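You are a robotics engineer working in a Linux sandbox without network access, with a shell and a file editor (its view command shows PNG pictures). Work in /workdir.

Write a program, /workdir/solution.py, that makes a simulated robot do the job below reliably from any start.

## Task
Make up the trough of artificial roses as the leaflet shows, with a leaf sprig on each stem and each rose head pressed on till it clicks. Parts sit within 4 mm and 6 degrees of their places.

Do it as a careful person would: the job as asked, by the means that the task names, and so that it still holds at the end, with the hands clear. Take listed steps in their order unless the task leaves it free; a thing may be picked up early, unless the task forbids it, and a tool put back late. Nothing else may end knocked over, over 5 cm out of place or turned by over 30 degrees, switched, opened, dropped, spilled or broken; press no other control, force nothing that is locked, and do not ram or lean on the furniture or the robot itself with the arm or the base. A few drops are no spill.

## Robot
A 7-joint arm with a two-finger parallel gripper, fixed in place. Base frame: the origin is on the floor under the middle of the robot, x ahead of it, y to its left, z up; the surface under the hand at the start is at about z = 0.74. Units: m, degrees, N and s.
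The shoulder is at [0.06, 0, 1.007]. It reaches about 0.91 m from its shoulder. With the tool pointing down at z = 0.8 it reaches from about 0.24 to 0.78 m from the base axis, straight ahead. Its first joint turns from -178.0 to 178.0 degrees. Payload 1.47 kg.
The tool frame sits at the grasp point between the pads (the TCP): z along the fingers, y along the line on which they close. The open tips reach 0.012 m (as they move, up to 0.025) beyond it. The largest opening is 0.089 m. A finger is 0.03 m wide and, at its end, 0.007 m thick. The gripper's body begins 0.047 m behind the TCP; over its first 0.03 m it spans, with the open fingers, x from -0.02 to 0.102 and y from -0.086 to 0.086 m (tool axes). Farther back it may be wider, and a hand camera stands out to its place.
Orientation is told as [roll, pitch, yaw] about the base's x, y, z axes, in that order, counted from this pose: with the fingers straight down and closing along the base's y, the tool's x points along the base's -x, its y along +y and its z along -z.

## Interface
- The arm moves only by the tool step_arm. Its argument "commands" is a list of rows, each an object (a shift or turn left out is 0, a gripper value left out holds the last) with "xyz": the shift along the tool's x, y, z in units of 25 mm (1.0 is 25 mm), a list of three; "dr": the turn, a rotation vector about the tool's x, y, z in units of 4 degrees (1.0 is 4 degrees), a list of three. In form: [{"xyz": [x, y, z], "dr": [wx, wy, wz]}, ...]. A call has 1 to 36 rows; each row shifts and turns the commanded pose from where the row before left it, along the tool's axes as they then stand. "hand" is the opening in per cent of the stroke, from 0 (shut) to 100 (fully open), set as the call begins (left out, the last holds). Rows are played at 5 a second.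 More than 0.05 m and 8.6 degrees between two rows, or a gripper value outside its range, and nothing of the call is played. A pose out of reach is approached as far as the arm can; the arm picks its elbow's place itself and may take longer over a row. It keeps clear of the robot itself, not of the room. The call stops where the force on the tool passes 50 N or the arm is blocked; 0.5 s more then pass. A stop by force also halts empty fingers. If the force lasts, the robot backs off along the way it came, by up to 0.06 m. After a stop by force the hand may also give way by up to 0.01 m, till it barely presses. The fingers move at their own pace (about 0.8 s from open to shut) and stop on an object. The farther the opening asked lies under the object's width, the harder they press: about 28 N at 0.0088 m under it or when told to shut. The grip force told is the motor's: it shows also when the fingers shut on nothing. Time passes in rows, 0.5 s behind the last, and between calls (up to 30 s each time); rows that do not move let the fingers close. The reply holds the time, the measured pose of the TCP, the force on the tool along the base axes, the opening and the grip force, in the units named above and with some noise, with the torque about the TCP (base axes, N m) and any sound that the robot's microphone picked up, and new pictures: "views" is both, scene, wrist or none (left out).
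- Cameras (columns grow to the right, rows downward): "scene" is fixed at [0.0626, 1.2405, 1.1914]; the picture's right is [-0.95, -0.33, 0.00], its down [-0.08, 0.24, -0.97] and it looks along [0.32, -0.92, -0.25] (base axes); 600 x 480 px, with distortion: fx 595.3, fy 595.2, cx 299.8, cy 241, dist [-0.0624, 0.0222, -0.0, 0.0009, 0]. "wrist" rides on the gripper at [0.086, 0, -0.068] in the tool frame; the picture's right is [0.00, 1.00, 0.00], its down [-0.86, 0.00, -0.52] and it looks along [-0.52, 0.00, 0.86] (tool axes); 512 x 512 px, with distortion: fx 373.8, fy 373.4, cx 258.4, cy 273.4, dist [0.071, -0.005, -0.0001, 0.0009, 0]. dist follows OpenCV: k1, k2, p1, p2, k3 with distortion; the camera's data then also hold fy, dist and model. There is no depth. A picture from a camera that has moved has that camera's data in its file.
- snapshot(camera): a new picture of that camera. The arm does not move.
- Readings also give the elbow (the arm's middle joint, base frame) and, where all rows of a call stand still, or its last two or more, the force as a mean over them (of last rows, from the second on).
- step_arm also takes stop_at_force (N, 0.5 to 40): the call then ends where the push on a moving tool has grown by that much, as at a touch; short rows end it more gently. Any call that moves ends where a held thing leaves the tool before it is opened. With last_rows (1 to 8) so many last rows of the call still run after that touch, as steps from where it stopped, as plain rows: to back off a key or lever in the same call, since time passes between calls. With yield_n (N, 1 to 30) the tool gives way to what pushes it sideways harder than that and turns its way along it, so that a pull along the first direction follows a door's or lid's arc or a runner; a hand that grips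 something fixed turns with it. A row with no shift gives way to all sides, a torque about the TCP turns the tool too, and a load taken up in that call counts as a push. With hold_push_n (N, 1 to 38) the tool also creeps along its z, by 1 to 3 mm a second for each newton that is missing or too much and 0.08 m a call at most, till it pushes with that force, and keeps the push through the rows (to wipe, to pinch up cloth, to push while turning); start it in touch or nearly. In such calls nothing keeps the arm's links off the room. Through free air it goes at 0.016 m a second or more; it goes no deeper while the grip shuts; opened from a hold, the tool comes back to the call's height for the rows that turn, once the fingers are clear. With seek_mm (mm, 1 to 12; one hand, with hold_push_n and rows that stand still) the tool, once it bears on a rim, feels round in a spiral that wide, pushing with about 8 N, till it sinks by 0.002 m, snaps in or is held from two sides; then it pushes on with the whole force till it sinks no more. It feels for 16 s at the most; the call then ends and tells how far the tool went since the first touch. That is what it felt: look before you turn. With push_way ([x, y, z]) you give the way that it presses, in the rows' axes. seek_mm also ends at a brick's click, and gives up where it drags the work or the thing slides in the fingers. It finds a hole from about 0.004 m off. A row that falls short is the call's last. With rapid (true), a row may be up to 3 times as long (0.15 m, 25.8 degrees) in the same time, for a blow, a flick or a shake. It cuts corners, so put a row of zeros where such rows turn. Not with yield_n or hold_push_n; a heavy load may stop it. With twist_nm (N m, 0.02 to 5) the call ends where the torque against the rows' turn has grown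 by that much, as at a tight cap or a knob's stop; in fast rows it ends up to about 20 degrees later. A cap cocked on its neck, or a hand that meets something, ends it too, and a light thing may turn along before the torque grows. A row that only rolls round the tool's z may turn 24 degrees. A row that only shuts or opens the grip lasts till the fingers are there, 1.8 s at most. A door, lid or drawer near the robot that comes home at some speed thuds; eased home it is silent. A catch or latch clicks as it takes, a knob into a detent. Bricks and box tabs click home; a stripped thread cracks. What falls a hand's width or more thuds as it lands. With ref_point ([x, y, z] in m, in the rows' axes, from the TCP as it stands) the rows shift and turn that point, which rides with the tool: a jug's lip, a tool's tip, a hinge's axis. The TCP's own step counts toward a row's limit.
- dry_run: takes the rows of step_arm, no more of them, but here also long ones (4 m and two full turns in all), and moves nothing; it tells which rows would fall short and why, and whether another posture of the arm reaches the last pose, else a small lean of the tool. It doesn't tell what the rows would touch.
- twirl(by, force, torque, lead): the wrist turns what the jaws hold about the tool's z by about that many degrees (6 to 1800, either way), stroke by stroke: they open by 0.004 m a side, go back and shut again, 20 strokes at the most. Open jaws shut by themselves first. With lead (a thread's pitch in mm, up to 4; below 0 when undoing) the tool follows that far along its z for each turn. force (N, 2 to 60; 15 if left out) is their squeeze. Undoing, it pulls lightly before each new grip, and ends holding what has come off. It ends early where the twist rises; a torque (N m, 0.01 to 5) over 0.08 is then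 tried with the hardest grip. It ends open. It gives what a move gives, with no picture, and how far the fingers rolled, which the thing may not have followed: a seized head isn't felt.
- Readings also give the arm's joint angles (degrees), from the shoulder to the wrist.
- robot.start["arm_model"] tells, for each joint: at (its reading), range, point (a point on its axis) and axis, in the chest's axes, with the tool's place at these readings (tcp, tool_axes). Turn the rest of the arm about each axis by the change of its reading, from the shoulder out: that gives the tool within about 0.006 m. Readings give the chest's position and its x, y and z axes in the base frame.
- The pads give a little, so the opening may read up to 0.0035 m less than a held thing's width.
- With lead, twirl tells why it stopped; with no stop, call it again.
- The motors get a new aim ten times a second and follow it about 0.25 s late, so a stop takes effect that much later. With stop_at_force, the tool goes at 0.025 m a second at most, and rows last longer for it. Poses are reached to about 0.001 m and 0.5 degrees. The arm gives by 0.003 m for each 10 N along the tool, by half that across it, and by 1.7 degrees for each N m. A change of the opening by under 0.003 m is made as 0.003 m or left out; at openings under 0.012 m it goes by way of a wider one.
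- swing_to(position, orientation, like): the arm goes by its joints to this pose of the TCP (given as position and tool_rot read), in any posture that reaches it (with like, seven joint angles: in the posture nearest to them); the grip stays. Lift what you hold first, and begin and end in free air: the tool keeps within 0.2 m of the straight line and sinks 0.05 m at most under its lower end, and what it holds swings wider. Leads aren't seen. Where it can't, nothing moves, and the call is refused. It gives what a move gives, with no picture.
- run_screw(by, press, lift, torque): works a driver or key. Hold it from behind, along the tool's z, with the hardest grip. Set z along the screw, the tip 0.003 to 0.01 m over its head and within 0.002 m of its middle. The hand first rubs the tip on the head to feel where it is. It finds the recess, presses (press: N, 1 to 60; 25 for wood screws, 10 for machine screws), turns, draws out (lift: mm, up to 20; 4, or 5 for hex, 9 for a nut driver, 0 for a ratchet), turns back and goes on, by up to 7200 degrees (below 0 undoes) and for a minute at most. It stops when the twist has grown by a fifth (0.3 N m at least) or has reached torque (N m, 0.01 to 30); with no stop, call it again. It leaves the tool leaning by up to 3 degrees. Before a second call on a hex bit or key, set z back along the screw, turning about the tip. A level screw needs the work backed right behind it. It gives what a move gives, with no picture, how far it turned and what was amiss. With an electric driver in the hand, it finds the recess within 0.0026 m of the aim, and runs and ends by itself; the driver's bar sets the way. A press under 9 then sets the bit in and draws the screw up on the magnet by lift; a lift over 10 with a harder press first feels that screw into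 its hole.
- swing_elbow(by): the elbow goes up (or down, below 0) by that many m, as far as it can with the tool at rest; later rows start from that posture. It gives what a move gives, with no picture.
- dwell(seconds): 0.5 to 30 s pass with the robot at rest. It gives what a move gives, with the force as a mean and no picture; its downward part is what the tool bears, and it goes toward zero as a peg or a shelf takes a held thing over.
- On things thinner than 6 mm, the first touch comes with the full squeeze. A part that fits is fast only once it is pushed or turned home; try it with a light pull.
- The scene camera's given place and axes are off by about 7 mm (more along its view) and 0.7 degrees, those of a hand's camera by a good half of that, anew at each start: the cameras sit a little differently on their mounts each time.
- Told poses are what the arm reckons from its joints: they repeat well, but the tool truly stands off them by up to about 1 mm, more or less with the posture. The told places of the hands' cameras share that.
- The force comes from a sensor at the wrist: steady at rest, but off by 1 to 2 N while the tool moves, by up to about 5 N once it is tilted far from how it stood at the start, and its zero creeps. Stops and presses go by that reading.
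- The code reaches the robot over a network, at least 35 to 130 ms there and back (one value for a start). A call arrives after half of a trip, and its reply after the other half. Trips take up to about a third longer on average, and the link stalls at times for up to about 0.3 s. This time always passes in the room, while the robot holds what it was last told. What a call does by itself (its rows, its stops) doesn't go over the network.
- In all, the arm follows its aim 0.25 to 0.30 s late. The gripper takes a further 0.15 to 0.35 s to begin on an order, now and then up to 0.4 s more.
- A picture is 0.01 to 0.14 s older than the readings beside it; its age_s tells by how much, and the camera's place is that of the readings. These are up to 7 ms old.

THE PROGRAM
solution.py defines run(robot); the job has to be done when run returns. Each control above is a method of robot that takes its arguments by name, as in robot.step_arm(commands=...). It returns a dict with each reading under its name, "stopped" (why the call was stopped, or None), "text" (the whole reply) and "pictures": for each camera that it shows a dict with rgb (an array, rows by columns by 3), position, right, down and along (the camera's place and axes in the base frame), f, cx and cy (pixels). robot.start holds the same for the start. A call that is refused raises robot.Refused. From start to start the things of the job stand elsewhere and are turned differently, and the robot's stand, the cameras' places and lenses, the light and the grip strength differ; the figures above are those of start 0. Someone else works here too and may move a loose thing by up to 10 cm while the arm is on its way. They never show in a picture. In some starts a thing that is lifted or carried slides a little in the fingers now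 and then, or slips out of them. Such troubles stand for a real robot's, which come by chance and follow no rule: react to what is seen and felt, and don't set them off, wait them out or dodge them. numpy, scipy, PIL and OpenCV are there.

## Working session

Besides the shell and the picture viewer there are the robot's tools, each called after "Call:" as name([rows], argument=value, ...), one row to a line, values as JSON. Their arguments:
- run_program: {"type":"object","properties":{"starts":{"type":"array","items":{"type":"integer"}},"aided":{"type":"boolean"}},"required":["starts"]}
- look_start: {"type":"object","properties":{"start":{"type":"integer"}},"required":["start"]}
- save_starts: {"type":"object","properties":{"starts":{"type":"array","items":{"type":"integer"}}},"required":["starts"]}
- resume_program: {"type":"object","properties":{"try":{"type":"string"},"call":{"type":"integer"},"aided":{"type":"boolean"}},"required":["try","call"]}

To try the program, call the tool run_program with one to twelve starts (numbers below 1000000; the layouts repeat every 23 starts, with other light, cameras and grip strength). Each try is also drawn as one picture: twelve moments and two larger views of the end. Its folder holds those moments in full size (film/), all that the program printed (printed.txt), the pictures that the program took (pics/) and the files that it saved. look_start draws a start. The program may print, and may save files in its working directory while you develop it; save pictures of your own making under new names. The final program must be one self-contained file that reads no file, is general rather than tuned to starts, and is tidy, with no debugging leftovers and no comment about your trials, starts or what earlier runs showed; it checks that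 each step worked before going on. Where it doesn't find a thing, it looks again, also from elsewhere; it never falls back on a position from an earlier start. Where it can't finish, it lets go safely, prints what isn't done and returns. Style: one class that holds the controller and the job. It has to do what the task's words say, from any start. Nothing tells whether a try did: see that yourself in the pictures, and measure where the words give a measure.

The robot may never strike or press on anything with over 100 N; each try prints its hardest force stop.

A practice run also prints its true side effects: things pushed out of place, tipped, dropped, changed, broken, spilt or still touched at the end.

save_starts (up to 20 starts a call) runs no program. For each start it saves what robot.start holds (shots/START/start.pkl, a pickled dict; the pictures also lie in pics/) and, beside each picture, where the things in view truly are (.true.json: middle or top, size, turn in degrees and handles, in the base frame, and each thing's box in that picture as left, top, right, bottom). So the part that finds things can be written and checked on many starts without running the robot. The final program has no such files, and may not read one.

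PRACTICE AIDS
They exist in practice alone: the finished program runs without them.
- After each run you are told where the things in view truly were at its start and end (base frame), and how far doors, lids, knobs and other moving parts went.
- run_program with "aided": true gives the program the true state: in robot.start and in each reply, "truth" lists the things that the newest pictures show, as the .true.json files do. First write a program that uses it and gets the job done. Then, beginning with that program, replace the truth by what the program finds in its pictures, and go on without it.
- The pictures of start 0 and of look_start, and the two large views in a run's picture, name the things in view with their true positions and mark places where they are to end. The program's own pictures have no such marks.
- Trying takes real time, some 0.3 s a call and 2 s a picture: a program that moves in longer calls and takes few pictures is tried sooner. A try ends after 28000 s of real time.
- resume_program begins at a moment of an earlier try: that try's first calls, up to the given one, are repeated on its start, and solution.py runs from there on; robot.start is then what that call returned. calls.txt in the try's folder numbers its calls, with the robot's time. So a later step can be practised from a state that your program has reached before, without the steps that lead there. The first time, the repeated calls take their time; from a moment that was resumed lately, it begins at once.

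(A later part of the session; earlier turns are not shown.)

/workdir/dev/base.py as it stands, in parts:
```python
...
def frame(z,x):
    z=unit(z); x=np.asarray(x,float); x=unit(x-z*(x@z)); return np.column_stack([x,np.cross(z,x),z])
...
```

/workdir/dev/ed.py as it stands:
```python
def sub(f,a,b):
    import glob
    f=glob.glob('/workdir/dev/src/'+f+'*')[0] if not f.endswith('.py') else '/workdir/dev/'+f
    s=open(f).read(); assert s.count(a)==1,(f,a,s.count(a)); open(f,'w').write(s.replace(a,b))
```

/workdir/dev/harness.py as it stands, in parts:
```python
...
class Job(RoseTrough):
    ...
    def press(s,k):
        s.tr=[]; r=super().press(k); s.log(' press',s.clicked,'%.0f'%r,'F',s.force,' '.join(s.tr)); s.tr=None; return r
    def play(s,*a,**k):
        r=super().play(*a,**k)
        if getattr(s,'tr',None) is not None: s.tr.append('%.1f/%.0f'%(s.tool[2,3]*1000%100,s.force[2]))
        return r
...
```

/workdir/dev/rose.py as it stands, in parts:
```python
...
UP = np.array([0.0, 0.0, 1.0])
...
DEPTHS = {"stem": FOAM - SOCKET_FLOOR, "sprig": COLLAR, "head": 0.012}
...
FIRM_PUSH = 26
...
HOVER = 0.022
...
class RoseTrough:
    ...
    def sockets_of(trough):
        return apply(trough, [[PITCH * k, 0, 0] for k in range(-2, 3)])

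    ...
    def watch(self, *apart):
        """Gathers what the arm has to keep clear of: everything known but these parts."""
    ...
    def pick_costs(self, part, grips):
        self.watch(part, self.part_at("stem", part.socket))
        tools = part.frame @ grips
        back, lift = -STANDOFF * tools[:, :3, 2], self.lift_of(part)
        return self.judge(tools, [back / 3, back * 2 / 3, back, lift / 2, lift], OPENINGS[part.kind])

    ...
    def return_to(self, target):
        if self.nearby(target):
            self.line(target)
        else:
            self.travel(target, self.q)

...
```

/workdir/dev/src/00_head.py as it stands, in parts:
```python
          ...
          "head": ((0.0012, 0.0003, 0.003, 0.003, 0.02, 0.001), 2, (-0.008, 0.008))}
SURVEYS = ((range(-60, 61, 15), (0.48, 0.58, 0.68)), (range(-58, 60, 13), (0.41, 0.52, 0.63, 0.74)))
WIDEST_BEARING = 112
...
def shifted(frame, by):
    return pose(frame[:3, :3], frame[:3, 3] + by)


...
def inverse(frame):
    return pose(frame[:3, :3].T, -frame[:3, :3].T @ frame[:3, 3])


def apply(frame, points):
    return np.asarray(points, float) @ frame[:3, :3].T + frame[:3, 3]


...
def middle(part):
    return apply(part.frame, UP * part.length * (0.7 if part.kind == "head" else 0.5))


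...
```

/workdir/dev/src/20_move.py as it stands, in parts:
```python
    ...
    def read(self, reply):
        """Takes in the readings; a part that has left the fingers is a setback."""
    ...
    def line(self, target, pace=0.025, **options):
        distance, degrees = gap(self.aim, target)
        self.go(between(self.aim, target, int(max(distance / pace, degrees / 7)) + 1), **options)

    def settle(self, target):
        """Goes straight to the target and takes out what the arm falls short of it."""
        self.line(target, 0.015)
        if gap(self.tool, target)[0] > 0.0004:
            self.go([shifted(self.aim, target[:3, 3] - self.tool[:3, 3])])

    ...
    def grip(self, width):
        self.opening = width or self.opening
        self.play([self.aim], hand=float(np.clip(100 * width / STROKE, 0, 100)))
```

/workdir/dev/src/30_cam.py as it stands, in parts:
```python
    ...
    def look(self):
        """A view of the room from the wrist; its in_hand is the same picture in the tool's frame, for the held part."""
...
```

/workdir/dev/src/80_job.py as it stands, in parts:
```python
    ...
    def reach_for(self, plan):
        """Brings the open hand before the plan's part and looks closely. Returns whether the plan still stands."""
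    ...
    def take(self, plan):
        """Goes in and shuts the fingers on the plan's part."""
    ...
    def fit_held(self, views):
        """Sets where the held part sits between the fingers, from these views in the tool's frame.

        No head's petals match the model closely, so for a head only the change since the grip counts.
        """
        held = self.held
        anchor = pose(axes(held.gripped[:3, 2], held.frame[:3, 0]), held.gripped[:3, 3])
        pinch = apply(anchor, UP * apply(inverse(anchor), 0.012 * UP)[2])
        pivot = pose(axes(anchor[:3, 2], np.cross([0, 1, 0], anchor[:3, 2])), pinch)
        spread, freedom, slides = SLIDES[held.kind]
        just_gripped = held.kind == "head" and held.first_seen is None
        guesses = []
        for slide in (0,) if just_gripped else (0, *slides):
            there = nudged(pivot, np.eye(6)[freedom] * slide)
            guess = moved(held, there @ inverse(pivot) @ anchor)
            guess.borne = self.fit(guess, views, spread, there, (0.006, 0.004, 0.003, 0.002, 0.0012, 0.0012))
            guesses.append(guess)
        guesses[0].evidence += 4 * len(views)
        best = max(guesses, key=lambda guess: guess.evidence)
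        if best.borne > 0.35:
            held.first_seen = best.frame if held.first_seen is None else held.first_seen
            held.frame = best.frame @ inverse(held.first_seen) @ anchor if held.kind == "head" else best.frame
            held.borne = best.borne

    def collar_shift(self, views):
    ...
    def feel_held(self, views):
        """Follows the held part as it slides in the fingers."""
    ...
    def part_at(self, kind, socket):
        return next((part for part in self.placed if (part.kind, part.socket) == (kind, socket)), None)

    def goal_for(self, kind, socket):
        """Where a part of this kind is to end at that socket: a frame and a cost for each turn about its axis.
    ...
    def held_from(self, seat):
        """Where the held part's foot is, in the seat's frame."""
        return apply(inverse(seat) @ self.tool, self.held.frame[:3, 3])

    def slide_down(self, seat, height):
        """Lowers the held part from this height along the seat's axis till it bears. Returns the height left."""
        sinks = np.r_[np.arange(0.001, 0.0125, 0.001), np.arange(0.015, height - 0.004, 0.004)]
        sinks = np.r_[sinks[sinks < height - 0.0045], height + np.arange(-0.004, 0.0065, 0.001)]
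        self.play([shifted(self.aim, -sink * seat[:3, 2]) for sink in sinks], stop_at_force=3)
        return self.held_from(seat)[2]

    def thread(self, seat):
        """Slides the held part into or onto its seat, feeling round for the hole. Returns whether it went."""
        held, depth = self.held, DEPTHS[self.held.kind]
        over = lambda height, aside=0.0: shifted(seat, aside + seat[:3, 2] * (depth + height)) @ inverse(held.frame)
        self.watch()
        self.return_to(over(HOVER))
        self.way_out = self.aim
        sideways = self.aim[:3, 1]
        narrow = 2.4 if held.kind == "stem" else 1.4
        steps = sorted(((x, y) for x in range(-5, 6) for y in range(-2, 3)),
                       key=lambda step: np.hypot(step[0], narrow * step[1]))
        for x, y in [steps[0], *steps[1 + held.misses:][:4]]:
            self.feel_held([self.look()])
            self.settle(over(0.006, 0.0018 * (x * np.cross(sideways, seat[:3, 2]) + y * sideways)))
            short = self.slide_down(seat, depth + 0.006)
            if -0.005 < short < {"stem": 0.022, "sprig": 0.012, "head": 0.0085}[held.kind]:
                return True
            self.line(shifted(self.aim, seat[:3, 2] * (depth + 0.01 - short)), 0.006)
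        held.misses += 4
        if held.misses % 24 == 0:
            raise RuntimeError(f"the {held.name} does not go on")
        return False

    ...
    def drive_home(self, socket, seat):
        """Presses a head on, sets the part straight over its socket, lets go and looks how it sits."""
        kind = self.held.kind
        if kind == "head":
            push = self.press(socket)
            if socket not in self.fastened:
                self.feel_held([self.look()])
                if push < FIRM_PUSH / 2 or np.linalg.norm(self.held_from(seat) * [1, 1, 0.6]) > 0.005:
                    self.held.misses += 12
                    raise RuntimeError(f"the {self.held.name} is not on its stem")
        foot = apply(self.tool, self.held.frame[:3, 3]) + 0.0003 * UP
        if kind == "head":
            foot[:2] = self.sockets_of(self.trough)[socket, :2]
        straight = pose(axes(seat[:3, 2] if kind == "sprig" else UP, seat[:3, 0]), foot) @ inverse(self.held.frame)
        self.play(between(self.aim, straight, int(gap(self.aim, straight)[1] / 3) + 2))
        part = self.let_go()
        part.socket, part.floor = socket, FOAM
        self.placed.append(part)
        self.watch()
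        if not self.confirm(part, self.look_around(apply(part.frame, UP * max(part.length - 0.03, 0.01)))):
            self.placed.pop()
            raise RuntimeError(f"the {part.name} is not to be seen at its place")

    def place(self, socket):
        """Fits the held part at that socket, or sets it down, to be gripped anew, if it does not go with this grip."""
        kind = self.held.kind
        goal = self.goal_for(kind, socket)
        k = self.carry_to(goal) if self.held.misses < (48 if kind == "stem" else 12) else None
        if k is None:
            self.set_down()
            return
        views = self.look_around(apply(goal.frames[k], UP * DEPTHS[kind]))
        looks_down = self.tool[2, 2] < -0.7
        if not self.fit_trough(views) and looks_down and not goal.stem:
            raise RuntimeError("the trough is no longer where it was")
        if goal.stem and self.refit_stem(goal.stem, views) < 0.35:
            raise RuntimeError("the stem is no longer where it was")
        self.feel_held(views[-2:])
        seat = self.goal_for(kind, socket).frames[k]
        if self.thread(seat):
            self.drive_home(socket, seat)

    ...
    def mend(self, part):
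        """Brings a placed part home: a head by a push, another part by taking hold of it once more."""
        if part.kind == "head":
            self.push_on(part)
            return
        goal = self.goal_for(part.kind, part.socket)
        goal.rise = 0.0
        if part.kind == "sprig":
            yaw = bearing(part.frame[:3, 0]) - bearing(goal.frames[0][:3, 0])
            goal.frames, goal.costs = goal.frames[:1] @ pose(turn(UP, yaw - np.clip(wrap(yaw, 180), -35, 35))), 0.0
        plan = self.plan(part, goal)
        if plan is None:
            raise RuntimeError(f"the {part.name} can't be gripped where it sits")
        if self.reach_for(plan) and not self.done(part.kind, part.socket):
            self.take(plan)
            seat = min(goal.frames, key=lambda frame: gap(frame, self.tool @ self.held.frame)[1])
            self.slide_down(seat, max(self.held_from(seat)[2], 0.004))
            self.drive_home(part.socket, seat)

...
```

```bash
cd /workdir/dev; python3 - <<'E'
from ed import sub
sub('80','''        """Sets where the held part sits between the fingers, from these views in the tool's frame.

        No head's petals match the model closely, so for a head only the change since the grip counts.
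        """
''','''        """Sets where the held part sits between the fingers, from these views in the tool's frame."""
''')
sub('80','''            held.first_seen = best.frame if held.first_seen is None else held.first_seen
            held.frame = best.frame @ inverse(held.first_seen) @ anchor if held.kind == "head" else best.frame
            held.borne = best.borne
''','''            held.frame, held.borne = self.slid_head(middle(best)) if held.kind == "head" else best.frame, best.borne

    def slid_head(self, seen):
        """The held head's frame, by how far from its place at the grip its middle is seen now.

        No head's petals match the model closely, so only the shift across the line of sight counts, and the head is
        taken to have slid along the fingers.
        """
        if self.held.first_seen is None:
            self.held.first_seen = seen
        across = np.cross(self.held.first_seen - self.mount[:3, 3], [0, 1, 0])
        return shifted(self.held.gripped, UP * ((seen - self.held.first_seen) @ across) / across[2])
''')
s=open('src/80_job.py').read()
a=s.index('    def thread('); b=s.index('        foot = apply(self.tool, self.held.frame[:3, 3]) + 0.0003')
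s=s[:a]+'''    def thread(self, seat, socket):
        """Gets the held part into or onto its seat, feeling round for the hole. Returns whether it went."""
        held, depth = self.held, DEPTHS[self.held.kind]
        over = lambda height, aside=0.0: shifted(seat, aside + seat[:3, 2] * (depth + height)) @ inverse(held.frame)
        self.watch()
        self.return_to(over(HOVER))
        self.way_out = self.aim
        sideways = self.aim[:3, 1]
        stride, narrow, most = SEARCHES[held.kind]
        steps = sorted(((x, y) for x in range(-5, 6) for y in range(-2, 3)),
                       key=lambda step: np.hypot(step[0], narrow * step[1]))
        for x, y in [steps[0], *steps[1 + held.misses:][:4]]:
            aside = stride * x * np.cross(sideways, seat[:3, 2]) + 0.0018 * y * sideways
            self.feel_held([self.look()])
            self.settle(over(0.006, aside))
            sunk = -0.005 < self.slide_down(seat, depth + 0.006) < most
            if sunk and (held.kind != "head" or self.press_held(socket, shifted(seat, aside))):
                held.frame = shifted(held.frame, -aside @ self.tool[:3, :3])
                return True
            self.line(shifted(self.tool, seat[:3, 2] * (depth + 0.01 - self.held_from(seat)[2])), 0.006)
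        held.misses += 4
        if held.misses % 24 == 0:
            raise RuntimeError(f"the {held.name} does not go on")
        return False

    def press(self, socket):
        """Pushes the head down its stem till it clicks. Returns the hardest push, or 0 if the head is forced aside."""
        stem = self.part_at("stem", socket).frame[:3, :3]
        self.clicked, before, touch, push = False, self.force, self.tool[:3, 3], 0.0
        for _ in range(24):
            off, force = (self.tool[:3, 3] - touch) @ stem, (self.force - before) @ stem
            push = max(push, force[2])
            if self.clicked or push > FIRM_PUSH or off[2] < -0.008:
                break
            if np.hypot(*force[:2]) > 3.5:
                return 0.0
            self.play([shifted(self.aim, stem @ [-0.6 * off[0], -0.6 * off[1], -0.0013])])
        if self.clicked:
            self.fastened.add(socket)
        return push

    def press_held(self, socket, seat):
        """Presses the held head on. Returns whether it clicked, or at least bore a straight push on its seat."""
        push = self.press(socket)
        if self.clicked:
            return True
        self.feel_held([self.look()])
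        return push > FIRM_PUSH / 2 and np.linalg.norm(self.held_from(seat) * [1, 1, 0.6]) < 0.005

    def leave(self, seat, socket):
        """Sets the held part straight over its socket, lets go and looks how it sits."""
        kind = self.held.kind
'''+s[b:]
open('src/80_job.py','w').write(s)
sub('80','''        if self.thread(seat):
            self.drive_home(socket, seat)''','''        if self.thread(seat, socket):
            self.leave(seat, socket)''')
sub('80','self.drive_home(part.socket, seat)','self.leave(seat, part.socket)')
sub('00','''SURVEYS = (''','''# To feel for a hole: the stride along the pads, how much less the search spreads across them, and the height over the
# seat under which the part has gone in.
SEARCHES = {"stem": (0.0018, 2.4, 0.022), "sprig": (0.0018, 1.4, 0.012), "head": (0.0024, 1.9, 0.0085)}
SURVEYS = (''')
s=open('harness.py').read()
s=s.replace("s.tr.append('%.1f/%.0f'%(s.tool[2,3]*1000%100,s.force[2]))","s.tr.append('%.1f/%.0f/%.1f'%(s.tool[2,3]*1000%100,s.force[2],np.hypot(*(s.force-s.f0)[:2])))").replace("s.tr=[]; r=super().press(k)","s.tr=[]; s.f0=s.force; r=super().press(k)")
open('harness.py','w').write(s)
E
./build.sh; awk 'length>120 {print FILENAME": "FNR": "$0}' src/*.py; python3 -c "import harness; print('ok')"; grep -n "drive_home" *.py src/*.py | grep -v rose_v5 | head; cat st.py | head -30; cat sm.sh
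```

```text
ok
import re,glob,sys,numpy as np
from collections import defaultdict
D=defaultdict(list)
for r in sys.argv[1:]:
  for f in sorted(glob.glob(f'/workdir/runs/{r}_*/log.txt')):
    kind=None; last=None
    for l in open(f):
        m=re.search(r'PLAN \w+ (\w+)',l)
        if m: kind=m[1]
        m=re.search(r'examine \d (\w+ \w+) b(\S+)',l)
        if m: D['exam '+(m[1] if 'head' in m[1] else m[1].split()[1])].append(float(m[2]))
        m=re.search(r'atgrasp b(\S+)',l)
        if m: D['atgrasp '+kind].append(float(m[1]))
        m=re.search(r' stem \d b(\S+)',l)
        if m: D['refit'].append(float(m[1]))
        m=re.search(r'CHECK (\w+) (\w+) (\w+) \d b(\S+)',l)
        if m and m[1]=='True': D['check '+m[3]].append(float(m[4]))
        m=re.search(r'slide short (\S+)',l)
        if m: D['short '+kind].append(float(m[1]))
        m=re.search(r'press (\w+) (\d+)',l)
        if m: D['press '+m[1]].append(float(m[2]))
        m=re.search(r'held b(\S+)',l)
        if m: D['held '+kind].append(float(m[1]))
for k,v in sorted(D.items()): v=np.sort(v); print(k,len(v),v[:5],np.median(v),v[-4:])
#!/bin/bash
# summary of the logs of run number $1
for d in /workdir/runs/$1_start*; do echo "== $(basename $d) $(tail -1 $d/log.txt | cut -c1-30) tries>1: $(grep -c 'slide short [0-9][0-9]\|slide short [7-9]\.' $d/log.txt)"; grep -E 'DROP|PRINT|MEND|SETDOWN|press False|FINAL|Traceback|Error' $d/log.txt | grep -v 'made up' | cut -c1-${2:-150} | head -${3:-8}; done
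```

Call:
run_program(starts=[64,41,87,74,75,76,77,78], aided=true)

```text
start 64: the program ran to its end; ended at 881 s after 759 calls; force stops 0; side effects: none; picture: runs/027_start64/film.png
truly, at the start (base frame, m): white flower trough middle [0.354, 0.466, 0.777], turned -47.0 degrees; short stem middle [0.16, 0.567, 0.814], turned -44.0 degrees; leaf sprig middle [0.533, 0.178, 0.75], turned -3.0 degrees; medium stem middle [0.203, 0.61, 0.826], turned -44.0 degrees; leaf sprig middle [0.32, 0.25, 0.75], turned -13.0 degrees; long stem middle [0.287, 0.696, 0.839], turned -44.0 degrees; leaf sprig middle [0.651, 0.34, 0.75], turned -136.0 degrees; medium stem middle [0.244, 0.653, 0.826], turned -44.0 degrees; leaf sprig middle [0.547, 0.35, 0.764], turned 78.0 degrees; short stem middle [0.117, 0.523, 0.813], turned -44.0 degrees; leaf sprig middle [0.604, 0.461, 0.75], turned 155.0 degrees; white rose head middle [0.339, 0.631, 0.762], turned 51.0 degrees; pink rose head middle [0.167, 0.413, 0.762], turned 132.0 degrees; purple rose head middle [0.223, 0.318, 0.762], turned -74.0 degrees; pink rose head middle [0.03, 0.577, 0.776], turned 56.0 degrees; white rose head middle [0.261, 0.808, 0.762], turned -108.0 degrees
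truly, at the end (base frame, m): white flower trough middle [0.354, 0.466, 0.777], turned -47.0 degrees; short stem middle [0.258, 0.568, 0.841], turned -45.0 degrees; leaf sprig middle [0.258, 0.568, 0.861], turned 44.0 degrees; medium stem middle [0.307, 0.517, 0.854], turned -61.0 degrees; leaf sprig middle [0.45, 0.364, 0.861], turned 41.0 degrees; long stem middle [0.354, 0.466, 0.866], turned -61.0 degrees; leaf sprig middle [0.402, 0.415, 0.886], turned -138.0 degrees; medium stem middle [0.402, 0.415, 0.854], turned -60.0 degrees; leaf sprig middle [0.354, 0.466, 0.911], turned -137.0 degrees; short stem middle [0.45, 0.364, 0.841], turned -92.0 degrees; leaf sprig middle [0.308, 0.516, 0.886], turned -137.0 degrees; white rose head middle [0.258, 0.568, 0.919], turned 49.0 degrees; pink rose head middle [0.308, 0.516, 0.944], turned 115.0 degrees; purple rose head middle [0.354, 0.466, 0.969], turned -76.0 degrees; pink rose head middle [0.402, 0.415, 0.944], turned 0.0 degrees; white rose head middle [0.45, 0.364, 0.919], turned -149.0 degrees
the trough is made up

start 41: the program ran to its end; ended at 869 s after 733 calls; force stops 0; side effects: none; picture: runs/027_start41/film.png
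truly, at the start (base frame, m): white flower trough middle [0.354, 0.466, 0.777], turned -47.0 degrees; short stem middle [0.16, 0.567, 0.814], turned -44.0 degrees; leaf sprig middle [0.533, 0.178, 0.75], turned -3.0 degrees; medium stem middle [0.203, 0.61, 0.826], turned -44.0 degrees; leaf sprig middle [0.32, 0.25, 0.75], turned -13.0 degrees; long stem middle [0.287, 0.696, 0.839], turned -44.0 degrees; leaf sprig middle [0.651, 0.34, 0.75], turned -136.0 degrees; medium stem middle [0.244, 0.653, 0.826], turned -44.0 degrees; leaf sprig middle [0.547, 0.35, 0.764], turned 78.0 degrees; short stem middle [0.117, 0.523, 0.813], turned -44.0 degrees; leaf sprig middle [0.604, 0.461, 0.75], turned 155.0 degrees; white rose head middle [0.339, 0.631, 0.762], turned 51.0 degrees; pink rose head middle [0.167, 0.413, 0.762], turned 132.0 degrees; purple rose head middle [0.223, 0.318, 0.762], turned -74.0 degrees; pink rose head middle [0.03, 0.577, 0.776], turned 56.0 degrees; white rose head middle [0.261, 0.808, 0.762], turned -108.0 degrees
truly, at the end (base frame, m): white flower trough middle [0.354, 0.466, 0.777], turned -47.0 degrees; short stem middle [0.258, 0.568, 0.841], turned -45.0 degrees; leaf sprig middle [0.258, 0.568, 0.861], turned 43.0 degrees; medium stem middle [0.306, 0.517, 0.854], turned -60.0 degrees; leaf sprig middle [0.45, 0.364, 0.861], turned 42.0 degrees; long stem middle [0.354, 0.466, 0.866], turned -61.0 degrees; leaf sprig middle [0.403, 0.415, 0.886], turned -138.0 degrees; medium stem middle [0.403, 0.415, 0.854], turned -60.0 degrees; leaf sprig middle [0.354, 0.467, 0.911], turned 44.0 degrees; short stem middle [0.45, 0.364, 0.841], turned -91.0 degrees; leaf sprig middle [0.306, 0.517, 0.886], turned -137.0 degrees; white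 rose head middle [0.258, 0.568, 0.919], turned 48.0 degrees; pink rose head middle [0.306, 0.517, 0.944], turned 116.0 degrees; purple rose head middle [0.354, 0.466, 0.969], turned -75.0 degrees; pink rose head middle [0.404, 0.415, 0.944], turned 9.0 degrees; white rose head middle [0.45, 0.364, 0.919], turned -140.0 degrees
the trough is made up

start 87: the program ran to its end; ended at 832 s after 747 calls; force stops 0; side effects: none; picture: runs/027_start87/film.png
truly, at the start (base frame, m): white flower trough middle [0.354, 0.466, 0.777], turned -47.0 degrees; short stem middle [0.16, 0.567, 0.814], turned -44.0 degrees; leaf sprig middle [0.533, 0.178, 0.75], turned -3.0 degrees; medium stem middle [0.203, 0.61, 0.826], turned -44.0 degrees; leaf sprig middle [0.32, 0.25, 0.75], turned -13.0 degrees; long stem middle [0.287, 0.696, 0.839], turned -44.0 degrees; leaf sprig middle [0.651, 0.34, 0.75], turned -136.0 degrees; medium stem middle [0.244, 0.653, 0.826], turned -44.0 degrees; leaf sprig middle [0.547, 0.35, 0.764], turned 78.0 degrees; short stem middle [0.117, 0.523, 0.813], turned -44.0 degrees; leaf sprig middle [0.604, 0.461, 0.75], turned 155.0 degrees; white rose head middle [0.339, 0.631, 0.762], turned 51.0 degrees; pink rose head middle [0.167, 0.413, 0.762], turned 132.0 degrees; purple rose head middle [0.223, 0.318, 0.762], turned -74.0 degrees; pink rose head middle [0.03, 0.577, 0.776], turned 56.0 degrees; white rose head middle [0.261, 0.808, 0.762], turned -108.0 degrees
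truly, at the end (base frame, m): white flower trough middle [0.354, 0.466, 0.777], turned -47.0 degrees; short stem middle [0.258, 0.568, 0.841], turned -46.0 degrees; leaf sprig middle [0.258, 0.568, 0.861], turned 42.0 degrees; medium stem middle [0.307, 0.517, 0.854], turned -60.0 degrees; leaf sprig middle [0.45, 0.364, 0.861], turned 43.0 degrees; long stem middle [0.354, 0.466, 0.866], turned -50.0 degrees; leaf sprig middle [0.403, 0.415, 0.886], turned -138.0 degrees; medium stem middle [0.402, 0.416, 0.854], turned -60.0 degrees; leaf sprig middle [0.354, 0.466, 0.911], turned 46.0 degrees; short stem middle [0.45, 0.364, 0.841], turned -91.0 degrees; leaf sprig middle [0.308, 0.517, 0.886], turned -136.0 degrees; white rose head middle [0.258, 0.568, 0.919], turned 46.0 degrees; pink rose head middle [0.308, 0.517, 0.944], turned 103.0 degrees; purple rose head middle [0.355, 0.467, 0.969], turned -76.0 degrees; pink rose head middle [0.403, 0.415, 0.944], turned 9.0 degrees; white rose head middle [0.45, 0.364, 0.919], turned -151.0 degrees
the trough is made up

start 74: the program ran to its end; ended at 853 s after 731 calls; force stops 0; side effects: none; picture: runs/027_start74/film.png
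truly, at the start (base frame, m): white flower trough middle [0.33, 0.408, 0.777], turned -45.0 degrees; short stem middle [0.145, 0.527, 0.814], turned -43.0 degrees; leaf sprig middle [0.269, 0.313, 0.75], turned 116.0 degrees; medium stem middle [0.186, 0.571, 0.826], turned -43.0 degrees; leaf sprig middle [0.36, 0.206, 0.75], turned 12.0 degrees; long stem middle [0.269, 0.658, 0.839], turned -43.0 degrees; leaf sprig middle [0.506, 0.327, 0.753], turned -42.0 degrees; medium stem middle [0.227, 0.615, 0.826], turned -43.0 degrees; leaf sprig middle [0.444, 0.501, 0.75], turned -50.0 degrees; short stem middle [0.102, 0.482, 0.813], turned -43.0 degrees; leaf sprig middle [0.378, 0.093, 0.75], turned 113.0 degrees; white rose head middle [0.347, 0.609, 0.762], turned -134.0 degrees; pink rose head middle [0.133, 0.417, 0.762], turned -152.0 degrees; purple rose head middle [0.054, 0.566, 0.776], turned -115.0 degrees; pink rose head middle [0.181, 0.734, 0.762], turned -127.0 degrees; white rose head middle [0.12, 0.632, 0.776], turned 112.0 degrees
truly, at the end (base frame, m): white flower trough middle [0.33, 0.408, 0.777], turned -45.0 degrees; short stem middle [0.231, 0.507, 0.841], turned -58.0 degrees; leaf sprig middle [0.382, 0.358, 0.886], turned -135.0 degrees; medium stem middle [0.281, 0.458, 0.854], turned -58.0 degrees; leaf sprig middle [0.232, 0.507, 0.861], turned 45.0 degrees; long stem middle [0.33, 0.408, 0.866], turned -58.0 degrees; leaf sprig middle [0.331, 0.408, 0.911], turned 45.0 degrees; medium stem middle [0.381, 0.359, 0.854], turned -72.0 degrees; leaf sprig middle [0.428, 0.309, 0.861], turned -135.0 degrees; short stem middle [0.429, 0.309, 0.841], turned -88.0 degrees; leaf sprig middle [0.281, 0.457, 0.886], turned -134.0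 degrees; white rose head middle [0.429, 0.309, 0.919], turned -164.0 degrees; pink rose head middle [0.281, 0.458, 0.944], turned 177.0 degrees; purple rose head middle [0.33, 0.408, 0.969], turned -145.0 degrees; pink rose head middle [0.383, 0.358, 0.944], turned -172.0 degrees; white rose head middle [0.232, 0.507, 0.919], turned 96.0 degrees
the trough is made up

start 75: the program ran to its end; ended at 1275 s after 952 calls; force stops 0; side effects: none; picture: runs/027_start75/film.png
truly, at the start (base frame, m): white flower trough middle [0.271, 0.379, 0.777], turned 96.0 degrees; short stem middle [0.162, 0.57, 0.814], turned -45.0 degrees; leaf sprig middle [0.363, 0.087, 0.751], turned -80.0 degrees; medium stem middle [0.205, 0.613, 0.826], turned -45.0 degrees; leaf sprig middle [0.521, 0.153, 0.75], turned 32.0 degrees; long stem middle [0.291, 0.697, 0.839], turned -45.0 degrees; leaf sprig middle [0.505, 0.433, 0.75], turned 155.0 degrees; medium stem middle [0.248, 0.655, 0.826], turned -45.0 degrees; leaf sprig middle [0.524, 0.276, 0.764], turned 165.0 degrees; short stem middle [0.117, 0.528, 0.813], turned -45.0 degrees; leaf sprig middle [0.569, 0.347, 0.75], turned 143.0 degrees; white rose head middle [0.2, 0.718, 0.776], turned -43.0 degrees; pink rose head middle [0.013, 0.572, 0.762], turned -62.0 degrees; purple rose head middle [0.119, 0.63, 0.776], turned 37.0 degrees; pink rose head middle [0.27, 0.801, 0.756], turned -50.0 degrees; white rose head middle [0.16, 0.674, 0.776], turned 117.0 degrees
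truly, at the end (base frame, m): white flower trough middle [0.271, 0.379, 0.777], turned 96.0 degrees; short stem middle [0.286, 0.239, 0.841], turned -84.0 degrees; leaf sprig middle [0.279, 0.309, 0.886], turned 8.0 degrees; medium stem middle [0.279, 0.309, 0.854], turned -69.0 degrees; leaf sprig middle [0.256, 0.517, 0.861], turned 6.0 degrees; long stem middle [0.271, 0.378, 0.866], turned -55.0 degrees; leaf sprig middle [0.287, 0.24, 0.861], turned -172.0 degrees; medium stem middle [0.264, 0.448, 0.854], turned -54.0 degrees; leaf sprig middle [0.271, 0.378, 0.911], turned -174.0 degrees; short stem middle [0.256, 0.518, 0.841], turned -55.0 degrees; leaf sprig middle [0.264, 0.448, 0.886], turned -174.0 degrees; white rose head middle [0.256, 0.518, 0.919], turned -52.0 degrees; pink rose head middle [0.279, 0.309, 0.944], turned -100.0 degrees; purple rose head middle [0.271, 0.378, 0.969], turned 14.0 degrees; pink rose head middle [0.264, 0.448, 0.944], turned 8.0 degrees; white rose head middle [0.286, 0.239, 0.919], turned 78.0 degrees
setback: the pink head can't be gripped where it lies
the trough is made up

start 76: the program ran to its end; ended at 852 s after 739 calls; force stops 0; side effects: none; picture: runs/027_start76/film.png
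truly, at the start (base frame, m): white flower trough middle [0.351, 0.449, 0.777], turned -45.0 degrees; short stem middle [0.174, 0.577, 0.814], turned -44.0 degrees; leaf sprig middle [0.379, 0.197, 0.75], turned -131.0 degrees; medium stem middle [0.216, 0.62, 0.826], turned -44.0 degrees; leaf sprig middle [0.628, 0.213, 0.75], turned 113.0 degrees; long stem middle [0.299, 0.706, 0.839], turned -44.0 degrees; leaf sprig middle [0.325, 0.247, 0.75], turned 44.0 degrees; medium stem middle [0.257, 0.663, 0.826], turned -44.0 degrees; leaf sprig middle [0.6, 0.348, 0.764], turned 158.0 degrees; short stem middle [0.13, 0.533, 0.813], turned -44.0 degrees; leaf sprig middle [0.426, 0.568, 0.75], turned -120.0 degrees; white rose head middle [0.24, 0.361, 0.762], turned 8.0 degrees; pink rose head middle [0.147, 0.455, 0.762], turned -137.0 degrees; purple rose head middle [0.108, 0.609, 0.776], turned 37.0 degrees; pink rose head middle [0.296, 0.795, 0.762], turned 150.0 degrees; white rose head middle [0.148, 0.653, 0.776], turned 117.0 degrees
truly, at the end (base frame, m): white flower trough middle [0.351, 0.449, 0.777], turned -45.0 degrees; short stem middle [0.252, 0.548, 0.841], turned -59.0 degrees; leaf sprig middle [0.449, 0.349, 0.861], turned -134.0 degrees; medium stem middle [0.302, 0.498, 0.854], turned -58.0 degrees; leaf sprig middle [0.4, 0.4, 0.886], turned 45.0 degrees; long stem middle [0.351, 0.449, 0.866], turned -59.0 degrees; leaf sprig middle [0.253, 0.547, 0.861], turned 46.0 degrees; medium stem middle [0.4, 0.4, 0.854], turned -74.0 degrees; leaf sprig middle [0.351, 0.449, 0.911], turned -135.0 degrees; short stem middle [0.45, 0.349, 0.841], turned -89.0 degrees; leaf sprig middle [0.301, 0.498, 0.886], turned -134.0 degrees; white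 rose head middle [0.45, 0.349, 0.919], turned -6.0 degrees; pink rose head middle [0.302, 0.498, 0.944], turned -152.0 degrees; purple rose head middle [0.351, 0.449, 0.969], turned 6.0 degrees; pink rose head middle [0.4, 0.399, 0.944], turned 135.0 degrees; white rose head middle [0.252, 0.548, 0.919], turned 103.0 degrees
the trough is made up

start 77: the program ran to its end; ended at 794 s after 718 calls; force stops 0; side effects: none; picture: runs/027_start77/film.png
truly, at the start (base frame, m): white flower trough middle [0.295, 0.332, 0.777], turned -38.0 degrees; short stem middle [0.191, 0.522, 0.814], turned -45.0 degrees; leaf sprig middle [0.437, 0.376, 0.75], turned -83.0 degrees; medium stem middle [0.234, 0.565, 0.826], turned -45.0 degrees; leaf sprig middle [0.504, 0.462, 0.75], turned -102.0 degrees; long stem middle [0.32, 0.65, 0.839], turned -45.0 degrees; leaf sprig middle [0.495, 0.273, 0.751], turned 149.0 degrees; medium stem middle [0.277, 0.607, 0.826], turned -45.0 degrees; leaf sprig middle [0.566, 0.353, 0.75], turned 57.0 degrees; short stem middle [0.147, 0.479, 0.813], turned -45.0 degrees; leaf sprig middle [0.677, 0.33, 0.75], turned 53.0 degrees; white rose head middle [0.395, 0.495, 0.762], turned 96.0 degrees; pink rose head middle [0.036, 0.478, 0.762], turned -68.0 degrees; purple rose head middle [0.36, 0.602, 0.762], turned -154.0 degrees; pink rose head middle [0.315, 0.539, 0.762], turned -131.0 degrees; white rose head middle [0.443, 0.555, 0.762], turned 121.0 degrees
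truly, at the end (base frame, m): white flower trough middle [0.295, 0.332, 0.777], turned -38.0 degrees; short stem middle [0.184, 0.417, 0.841], turned -52.0 degrees; leaf sprig middle [0.35, 0.289, 0.886], turned -127.0 degrees; medium stem middle [0.239, 0.374, 0.854], turned -53.0 degrees; leaf sprig middle [0.406, 0.246, 0.861], turned -128.0 degrees; long stem middle [0.295, 0.332, 0.866], turned -53.0 degrees; leaf sprig middle [0.184, 0.416, 0.861], turned -127.0 degrees; medium stem middle [0.351, 0.289, 0.854], turned -67.0 degrees; leaf sprig middle [0.239, 0.374, 0.886], turned 53.0 degrees; short stem middle [0.406, 0.246, 0.841], turned -101.0 degrees; leaf sprig middle [0.295, 0.331, 0.911], turned 53.0 degrees; white rose head middle [0.184, 0.417, 0.919], turned 118.0 degrees; pink rose head middle [0.351, 0.289, 0.944], turned -125.0 degrees; purple rose head middle [0.295, 0.332, 0.969], turned -161.0 degrees; pink rose head middle [0.24, 0.374, 0.944], turned -140.0 degrees; white rose head middle [0.406, 0.246, 0.919], turned 98.0 degrees
the trough is made up

start 78: the program ran to its end; ended at 1025 s after 847 calls; force stops 0; side effects: none; picture: runs/027_start78/film.png
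truly, at the start (base frame, m): white flower trough middle [0.467, 0.464, 0.777], turned -24.0 degrees; short stem middle [0.231, 0.53, 0.814], turned -39.0 degrees; leaf sprig middle [0.405, 0.179, 0.75], turned 87.0 degrees; medium stem middle [0.27, 0.577, 0.826], turned -39.0 degrees; leaf sprig middle [0.542, 0.128, 0.75], turned 83.0 degrees; long stem middle [0.346, 0.669, 0.839], turned -39.0 degrees; leaf sprig middle [0.653, 0.199, 0.75], turned -58.0 degrees; medium stem middle [0.308, 0.623, 0.826], turned -39.0 degrees; leaf sprig middle [0.298, 0.354, 0.75], turned -26.0 degrees; short stem middle [0.191, 0.483, 0.813], turned -39.0 degrees; leaf sprig middle [0.392, 0.301, 0.75], turned -121.0 degrees; white rose head middle [0.236, 0.433, 0.762], turned 31.0 degrees; pink rose head middle [0.042, 0.485, 0.762], turned -82.0 degrees; purple rose head middle [0.216, 0.663, 0.776], turned -157.0 degrees; pink rose head middle [0.308, 0.785, 0.762], turned -144.0 degrees; white rose head middle [0.115, 0.427, 0.762], turned 48.0 degrees
truly, at the end (base frame, m): white flower trough middle [0.467, 0.464, 0.777], turned -24.0 degrees; short stem middle [0.595, 0.408, 0.841], turned -76.0 degrees; leaf sprig middle [0.594, 0.408, 0.861], turned 66.0 degrees; medium stem middle [0.403, 0.493, 0.854], turned -47.0 degrees; leaf sprig middle [0.404, 0.492, 0.886], turned 67.0 degrees; long stem middle [0.467, 0.464, 0.866], turned -64.0 degrees; leaf sprig middle [0.531, 0.435, 0.886], turned 67.0 degrees; medium stem middle [0.531, 0.436, 0.854], turned -65.0 degrees; leaf sprig middle [0.467, 0.464, 0.911], turned 66.0 degrees; short stem middle [0.339, 0.521, 0.841], turned -48.0 degrees; leaf sprig middle [0.339, 0.521, 0.861], turned -114.0 degrees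; white rose head middle [0.595, 0.408, 0.919], turned 7.0 degrees; pink rose head middle [0.404, 0.493, 0.944], turned -120.0 degrees; purple rose head middle [0.467, 0.464, 0.969], turned 180.0 degrees; pink rose head middle [0.531, 0.436, 0.944], turned -71.0 degrees; white rose head middle [0.339, 0.521, 0.919], turned 23.0 degrees
setback: the pink head is no longer where it was
the trough is made up
```

```bash
cd /workdir/dev; rm -rf src_v6; cp -r src src_v6; cp rose.py rose_v6.py; ./sm.sh 027 130 6; python3 st.py 027; python3 - <<'E'
import glob,re
m=[]
for f in glob.glob('/workdir/runs/027_*/log.txt'):
    for l in open(f):
        if ' press ' in l: m.append(max(float(x.split('/')[2]) for x in l.split() if x.count('/')==2))
print('max lateral in presses',sorted(m)[-6:])
E
grep -E 'PLAN|MAP|PRINT' ../runs/027_start75/log.txt | tail -12 | cut -c1-170
```

```text
== 027_start41 733 868s END 335 MB tries>1: 2
733 868s FINAL stem[1.3, 0.5, 1.0, 0.0] sprig[1.3, 0.0, 1.0, 1.0] head[2.3, 0.0, 1.0, 0.0]
== 027_start64 759 881s END 340 MB tries>1: 4
759 881s FINAL stem[0.8, 0.5, 1.0, 0.0] sprig[2.1, 0.0, 1.0, 2.0] head[2.1, 0.0, 1.0, 0.0]
== 027_start74 731 853s END 333 MB tries>1: 0
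731 853s FINAL stem[1.6, 0.5, 1.0, 0.0] sprig[2.6, 0.0, 1.0, 1.0] head[3.5, 0.0, 1.0, 0.0]
== 027_start75 952 1275s END 343 MB tries>1: 0
659 855s PRINT setback: the pink head can't be gripped where it lies 
781 1083s SETDOWN pink head
952 1275s FINAL stem[1.0, 0.5, 0.0, 0.0] sprig[1.4, 0.0, 0.0, 2.0] head[1.0, 0.0, 0.0, 0.0]
== 027_start76 739 852s END 339 MB tries>1: 0
739 852s FINAL stem[1.0, 0.5, 0.0, 0.0] sprig[1.4, 0.0, 0.0, 1.0] head[1.0, 0.0, 0.0, 0.0]
== 027_start77 718 794s END 330 MB tries>1: 0
718 794s FINAL stem[1.4, 0.5, 0.0, 0.0] sprig[2.3, 0.0, 0.0, 1.0] head[1.4, 0.0, 0.0, 0.0]
== 027_start78 847 1024s END 351 MB tries>1: 0
635 778s PRINT setback: the pink head is no longer where it was 
847 1024s FINAL stem[0.9, 0.5, 0.0, 0.0] sprig[1.3, 0.0, 0.0, 1.0] head[1.1, 0.0, 0.0, 0.0]
== 027_start87 747 832s END 343 MB tries>1: 0
460 549s MEND leaf sprig 2
747 832s FINAL stem[1.2, 0.5, 1.0, 0.0] sprig[1.8, 0.0, 1.0, 3.0] head[1.8, 0.0, 1.0, 0.0]
atgrasp head 41 [0.62 0.64 0.7  0.7  0.72] 0.82 [0.91 0.92 0.93 1.  ]
atgrasp sprig 40 [0.95 0.96 0.96 0.96 0.97] 0.99 [1. 1. 1. 1.]
check head 80 [0.66 0.69 0.69 0.7  0.73] 0.9 [0.97 0.97 0.97 0.98]
check sprig 80 [0.51 0.52 0.59 0.6  0.62] 0.89 [0.95 0.95 0.96 0.96]
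check stem 40 [0.94 0.95 0.96 0.97 0.97] 0.99 [1. 1. 1. 1.]
exam pink head 26 [0.86 0.88 0.88 0.88 0.88] 0.955 [0.99 0.99 1.   1.  ]
exam purple head 8 [0.9  0.94 0.97 0.97 0.98] 0.975 [0.98 0.98 0.98 0.98]
exam sprig 42 [0.95 0.97 0.98 0.98 0.98] 0.99 [1. 1. 1. 1.]
exam stem 41 [0.92 0.94 0.94 0.94 0.95] 0.97 [0.99 0.99 0.99 0.99]
exam white head 16 [0.82 0.82 0.82 0.83 0.84] 0.885 [0.92 0.94 0.96 0.97]
held head 167 [0.65 0.65 0.67 0.67 0.68] 0.9 [1. 1. 1. 1.]
held sprig 120 [0.76 0.79 0.81 0.81 0.82] 0.93 [1. 1. 1. 1.]
held stem 122 [0.82 0.86 0.86 0.86 0.87] 0.99 [1. 1. 1. 1.]
press True 40 [15. 15. 15. 15. 15.] 16.0 [18. 18. 18. 19.]
refit 120 [0.43 0.5  0.52 0.52 0.54] 0.98 [1. 1. 1. 1.]
short head 44 [0.8 1.3 1.8 2.3 2.3] 3.1 [16.1 16.2 16.3 16.4]
short sprig 40 [-0.3  0.   0.   0.1  0.3] 1.5 [2.4 2.5 2.7 2.8]
short stem 42 [-0.1 -0.1  0.  -0.  -0. ] 0.5 [ 0.9  1.1 33.5 35. ]
max lateral in presses [0.9, 1.0, 1.0, 1.0, 1.1, 1.2]
641 804s PLAN pink head socket None [0.275 0.806 0.759] cost 19.3 theta 105 20s 
650 829s PLAN pink head socket None [0.275 0.806 0.761] cost 24.1 theta 120 19s 
659 855s PRINT setback: the pink head can't be gripped where it lies 
735 946s MAP 36 loose 2 [('pink head', [0.27, 0.81, 0.76], 0.9, 66)] cam [-0.8 -0.2 -1.9] trough [271.0 379.4 810.7]
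735 946s PLAN pink head socket None [0.274 0.807 0.76 ] cost 18.1 theta 105 21s 
747 990s PLAN pink head socket None [0.275 0.806 0.761] cost 19.8 theta 120 20s 
756 1017s PLAN pink head socket None [0.275 0.806 0.759] cost 18.5 theta 105 21s 
765 1044s PLAN pink head socket None [0.275 0.806 0.761] cost 19.3 theta 105 21s 
839 1142s MAP 24 loose 2 [('pink head', [0.5, 0.48, 0.76], 0.94, 67)] cam [-0.8 -0.2 -1.9] trough [270.9 379.1 810.9]
839 1142s PLAN pink head socket 3 [0.502 0.475 0.762] cost 6.1 theta 60 4s 
886 1208s PLAN purple head socket 2 [0.118 0.63  0.785] cost 0.0 theta 0 0s 
952 1275s PRINT the trough is made up 
```

```bash
cd /workdir/dev; awk '$1>=630 && $1<=790' ../runs/027_start75/log.txt | grep -v TINT | cut -c1-140; awk '/PLAN pink head socket 3/{p=1} p' ../runs/027_start74/log.txt | grep -v -E 'TINT|stopped' | cut -c1-130 | head -13; grep 'CHECK.*pink head 3' ../runs/027_start74/log.txt; python3 - <<'E'
import glob,re,numpy as np
R=[]
for f in sorted(glob.glob('/workdir/runs/02[4-7]_*/log.txt')):
    for l in open(f):
        m=re.search(r'CHECK True (\w+) head (\d) b\S+ off \[(.*?)\] err\[(.*?)\]',l)
        if m: R.append((np.hypot(*np.array(m[3].split(),float)[:2]),np.hypot(*np.array(m[4].split(),float)[:2]),f[14:25],l.split()[0],m[1],m[2]))
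a=np.array([r[:2] for r in R]); print(len(a),np.percentile(a,[50,90,99],axis=0).round(1).T)
for r in sorted(R)[-10:]: print(np.round(r[:2],1),*r[2:])
E
```

```text
632 779s  examine 4 pink head b0.92 err[-0.9 -1.3 2.0] tilt68.3/64
632 779s PLAN pink head socket None [0.275 0.806 0.761] cost 22.1 theta 120 21s 
641 804s  examine 4 pink head b0.88 err[-0.2 -0.7 -0.2] tilt65.4/64
641 804s PLAN pink head socket None [0.275 0.806 0.759] cost 19.3 theta 105 20s 
650 829s  examine 4 pink head b0.90 err[-0.8 -1.2 1.6] tilt67.5/64
650 829s PLAN pink head socket None [0.275 0.806 0.761] cost 24.1 theta 120 19s 
659 855s  examine 4 pink head b0.89 err[-0.4 -1.0 0.8] tilt65.2/64
659 855s PRINT setback: the pink head can't be gripped where it lies 
735 946s MAP 36 loose 2 [('pink head', [0.27, 0.81, 0.76], 0.9, 66)] cam [-0.8 -0.2 -1.9] trough [271.0 379.4 810.7]
735 946s PLAN pink head socket None [0.274 0.807 0.76 ] cost 18.1 theta 105 21s 
747 990s  examine 4 pink head b0.88 err[-1.0 -1.2 1.2] tilt67.6/64
747 990s PLAN pink head socket None [0.275 0.806 0.761] cost 19.8 theta 120 20s 
756 1017s  examine 4 pink head b0.86 err[0.0 -0.8 -0.7] tilt65.2/64
756 1017s PLAN pink head socket None [0.275 0.806 0.759] cost 18.5 theta 105 21s 
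765 1044s  examine 4 pink head b0.88 err[-0.9 -1.3 2.2] tilt68.3/64
765 1044s PLAN pink head socket None [0.275 0.806 0.761] cost 19.3 theta 105 21s 
774 1074s  examine 4 pink head b0.88 err[-0.5 -1.2 1.3] tilt67.8/64
777 1079s  atgrasp b0.76 [-0.7 -0.1 -0.3] err[-1.3 -1.3 1.0] tilt67.6/64
779 1081s  held b0.75 w41.5 g28 shift [0.0 0.0 0.0] 0.0deg err[-0.2 -0.3 -0.5] tilt67.8/64
781 1083s  held b0.71 w41.5 g28 shift [0.0 0.0 0.1] 0.0deg err[-1.2 -0.6 -0.4] tilt67.9/64
781 1083s SETDOWN pink head
785 1090s  held b0.72 w41.5 g28 shift [0.0 0.0 0.2] 0.0deg err[-0.8 -0.7 -0.6] tilt63.9/60
786 1094s     step_arm stopped in row 16: the force on the tool changed by as much as was ask [-0.1, -0.8, 1.4]
615 729s PLAN pink head socket 3 [0.18  0.734 0.772] cost 1.6 theta 10 1s 
623 738s  examine 3 pink head b0.96 err[-0.4 0.1 3.4] tilt0.3/0
626 744s  atgrasp b0.82 [-0.1 0.6 -1.1] err[-0.4 0.8 2.4] tilt0.3/0
628 746s  held b0.97 w42.4 g28 shift [0.0 0.0 0.0] 0.0deg err[0.9 0.1 -3.3] tilt0.4/0
630 748s  held b0.95 w42.4 g28 shift [0.0 0.0 -0.0] 0.0deg err[0.8 -0.5 -2.8] tilt0.4/0
639 759s  stem 4 b0.62 err[-0.6 -0.7 0.1] tilt0.6/0
639 759s  held b1.00 w42.4 g28 shift [0.0 0.0 -0.0] 0.0deg err[0.7 0.6 -3.2] tilt0.4/1
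641 760s  held b0.97 w42.4 g28 shift [0.0 0.0 0.1] 0.0deg err[0.1 -0.5 -2.7] tilt0.9/1
644 766s  slide short 4.8 F [0.2 0.4 0.9]
655 775s     step_arm  heard: snap [0.0, 0.1, 16.8]
655 775s  press True 16 F [ 0.   0.1 16.8] 76.9/2/0.3 76.7/4/0.3 76.6/7/0.4 76.5/8/0.2 76.4/9/0.3 76.4/10/0.3 76.4/13/0.2 76.4/14/
665 784s CHECK True pink head 3 b0.97 off [2.5 0.7 3.3] err[0.5 0.3 3.4] tilt0.2/1 
665 784s PLAN purple head socket 2 [0.053 0.566 0.786] cost 0.0 theta 0 0s 
665 784s CHECK True pink head 3 b0.97 off [2.5 0.7 3.3] err[0.5 0.3 3.4] tilt0.2/1 
731 853s CHECK True pink head 3 b0.93 off [3.2 1.5 1.9] err[-0.4 -0.4 2.1] tilt0.5/1 
266 [[0.8 1.8 3.2]
 [0.9 1.5 2.1]]
[2.6 0.4] 025_start65 637 pink 1
[2.6 1. ] 027_start87 747 pink 1
[2.7 0.4] 027_start64 759 pink 1
[2.8 0.8] 025_start69 606 white 0
[3.  0.7] 025_start64 1093 white 4
[3.  0.4] 025_start72 738 purple 2
[3.2 1.7] 024_start56 829 pink 3
[3.2 0.3] 027_start87 626 pink 1
[3.4 0.6] 025_start64 1079 white 4
[3.5 0.6] 027_start74 731 pink 3
```

```bash
cd /workdir/dev; python3 - <<'E'
from ed import sub
sub('80','''        """Brings the open hand before the plan's part and looks closely. Returns whether the plan still stands."""
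        part = plan.part
''','''        """Brings the open hand before the plan's part and looks closely. Returns whether the plan still stands."""
        part, before = plan.part, plan.part.frame
''')
sub('80','''        return same and np.isfinite(self.pick_costs(part, plan.grip[None])[0][0])
''','''        confirmed = part is self.examined and np.all(np.less(gap(before, part.frame), (0.004, 5)))
        self.examined = part
        return same and (confirmed or np.isfinite(self.pick_costs(part, plan.grip[None])[0][0]))
''')
sub('00','''self.trough, self.table, self.held, self.clicked = None, None, None, False''','''self.trough, self.table, self.held, self.examined, self.clicked = None, None, None, None, False''')
sub('80','''    def review(self):
''','''    def lean_of(self, head):
        """How far a placed head is from standing right over its socket."""
        return np.linalg.norm((middle(head) - self.sockets_of(self.trough)[head.socket])[:2])

    def straighten(self, socket):
        """Takes hold of a rose that leans in its socket, by its head, and sets it upright."""
        head, goal = self.part_at("head", socket), self.goal_for("head", socket)
        goal.rise = 0.0
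        plan = self.plan(head, goal)
        if plan and plan.cost < 8 and self.reach_for(plan) and self.lean_of(head) > MOST_LEAN:
            self.take(plan)
            self.leave(goal.frames[0], socket)

    def review(self):
''')
sub('00','''FIRM_PUSH = 26
''','''FIRM_PUSH = 26
MOST_LEAN = 0.002
''')
E
sed -n '/def run(self)/,$p' src/80_job.py; grep -h FINAL ../runs/025_start72/log.txt ../runs/024_start56/log.txt ../runs/025_start69/log.txt | cut -c1-140
```

```text
    def run(self):
        steps = [(kind, socket) for kind in LEAFLET for socket in (0, 4, 1, 3, 2)]
        self.attempt(self.line, shifted(self.aim, UP * max(0.0, 1.12 - self.aim[2, 3])))
        for _ in range(2):
            for kind, socket in steps:
                if kind == "stem" or self.part_at("stem" if kind == "sprig" else "sprig", socket):
                    self.fill(kind, socket)
            if self.trough is not None and not self.attempt(self.review):
                self.attempt(self.review)
            if all(self.done(*step) for step in steps):
                print("the trough is made up")
                return
        for kind, socket in steps:
            if not self.done(kind, socket):
                print(f"not done: the {LEAFLET[kind][socket]} {kind} at socket {socket + 1}")


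def run(robot):
    RoseTrough(robot).run()
738 900s FINAL stem[1.1, 0.5, 1.0, 0.0] sprig[2.0, 0.0, 1.0, 0.0] head[2.0, 0.0, 1.0, 0.0]
826 991s FINAL stem[0.9, 0.5, 0.0, 0.0] sprig[1.3, 0.0, 0.0, 2.0] head[0.9, 0.0, 0.0, 0.0]
```

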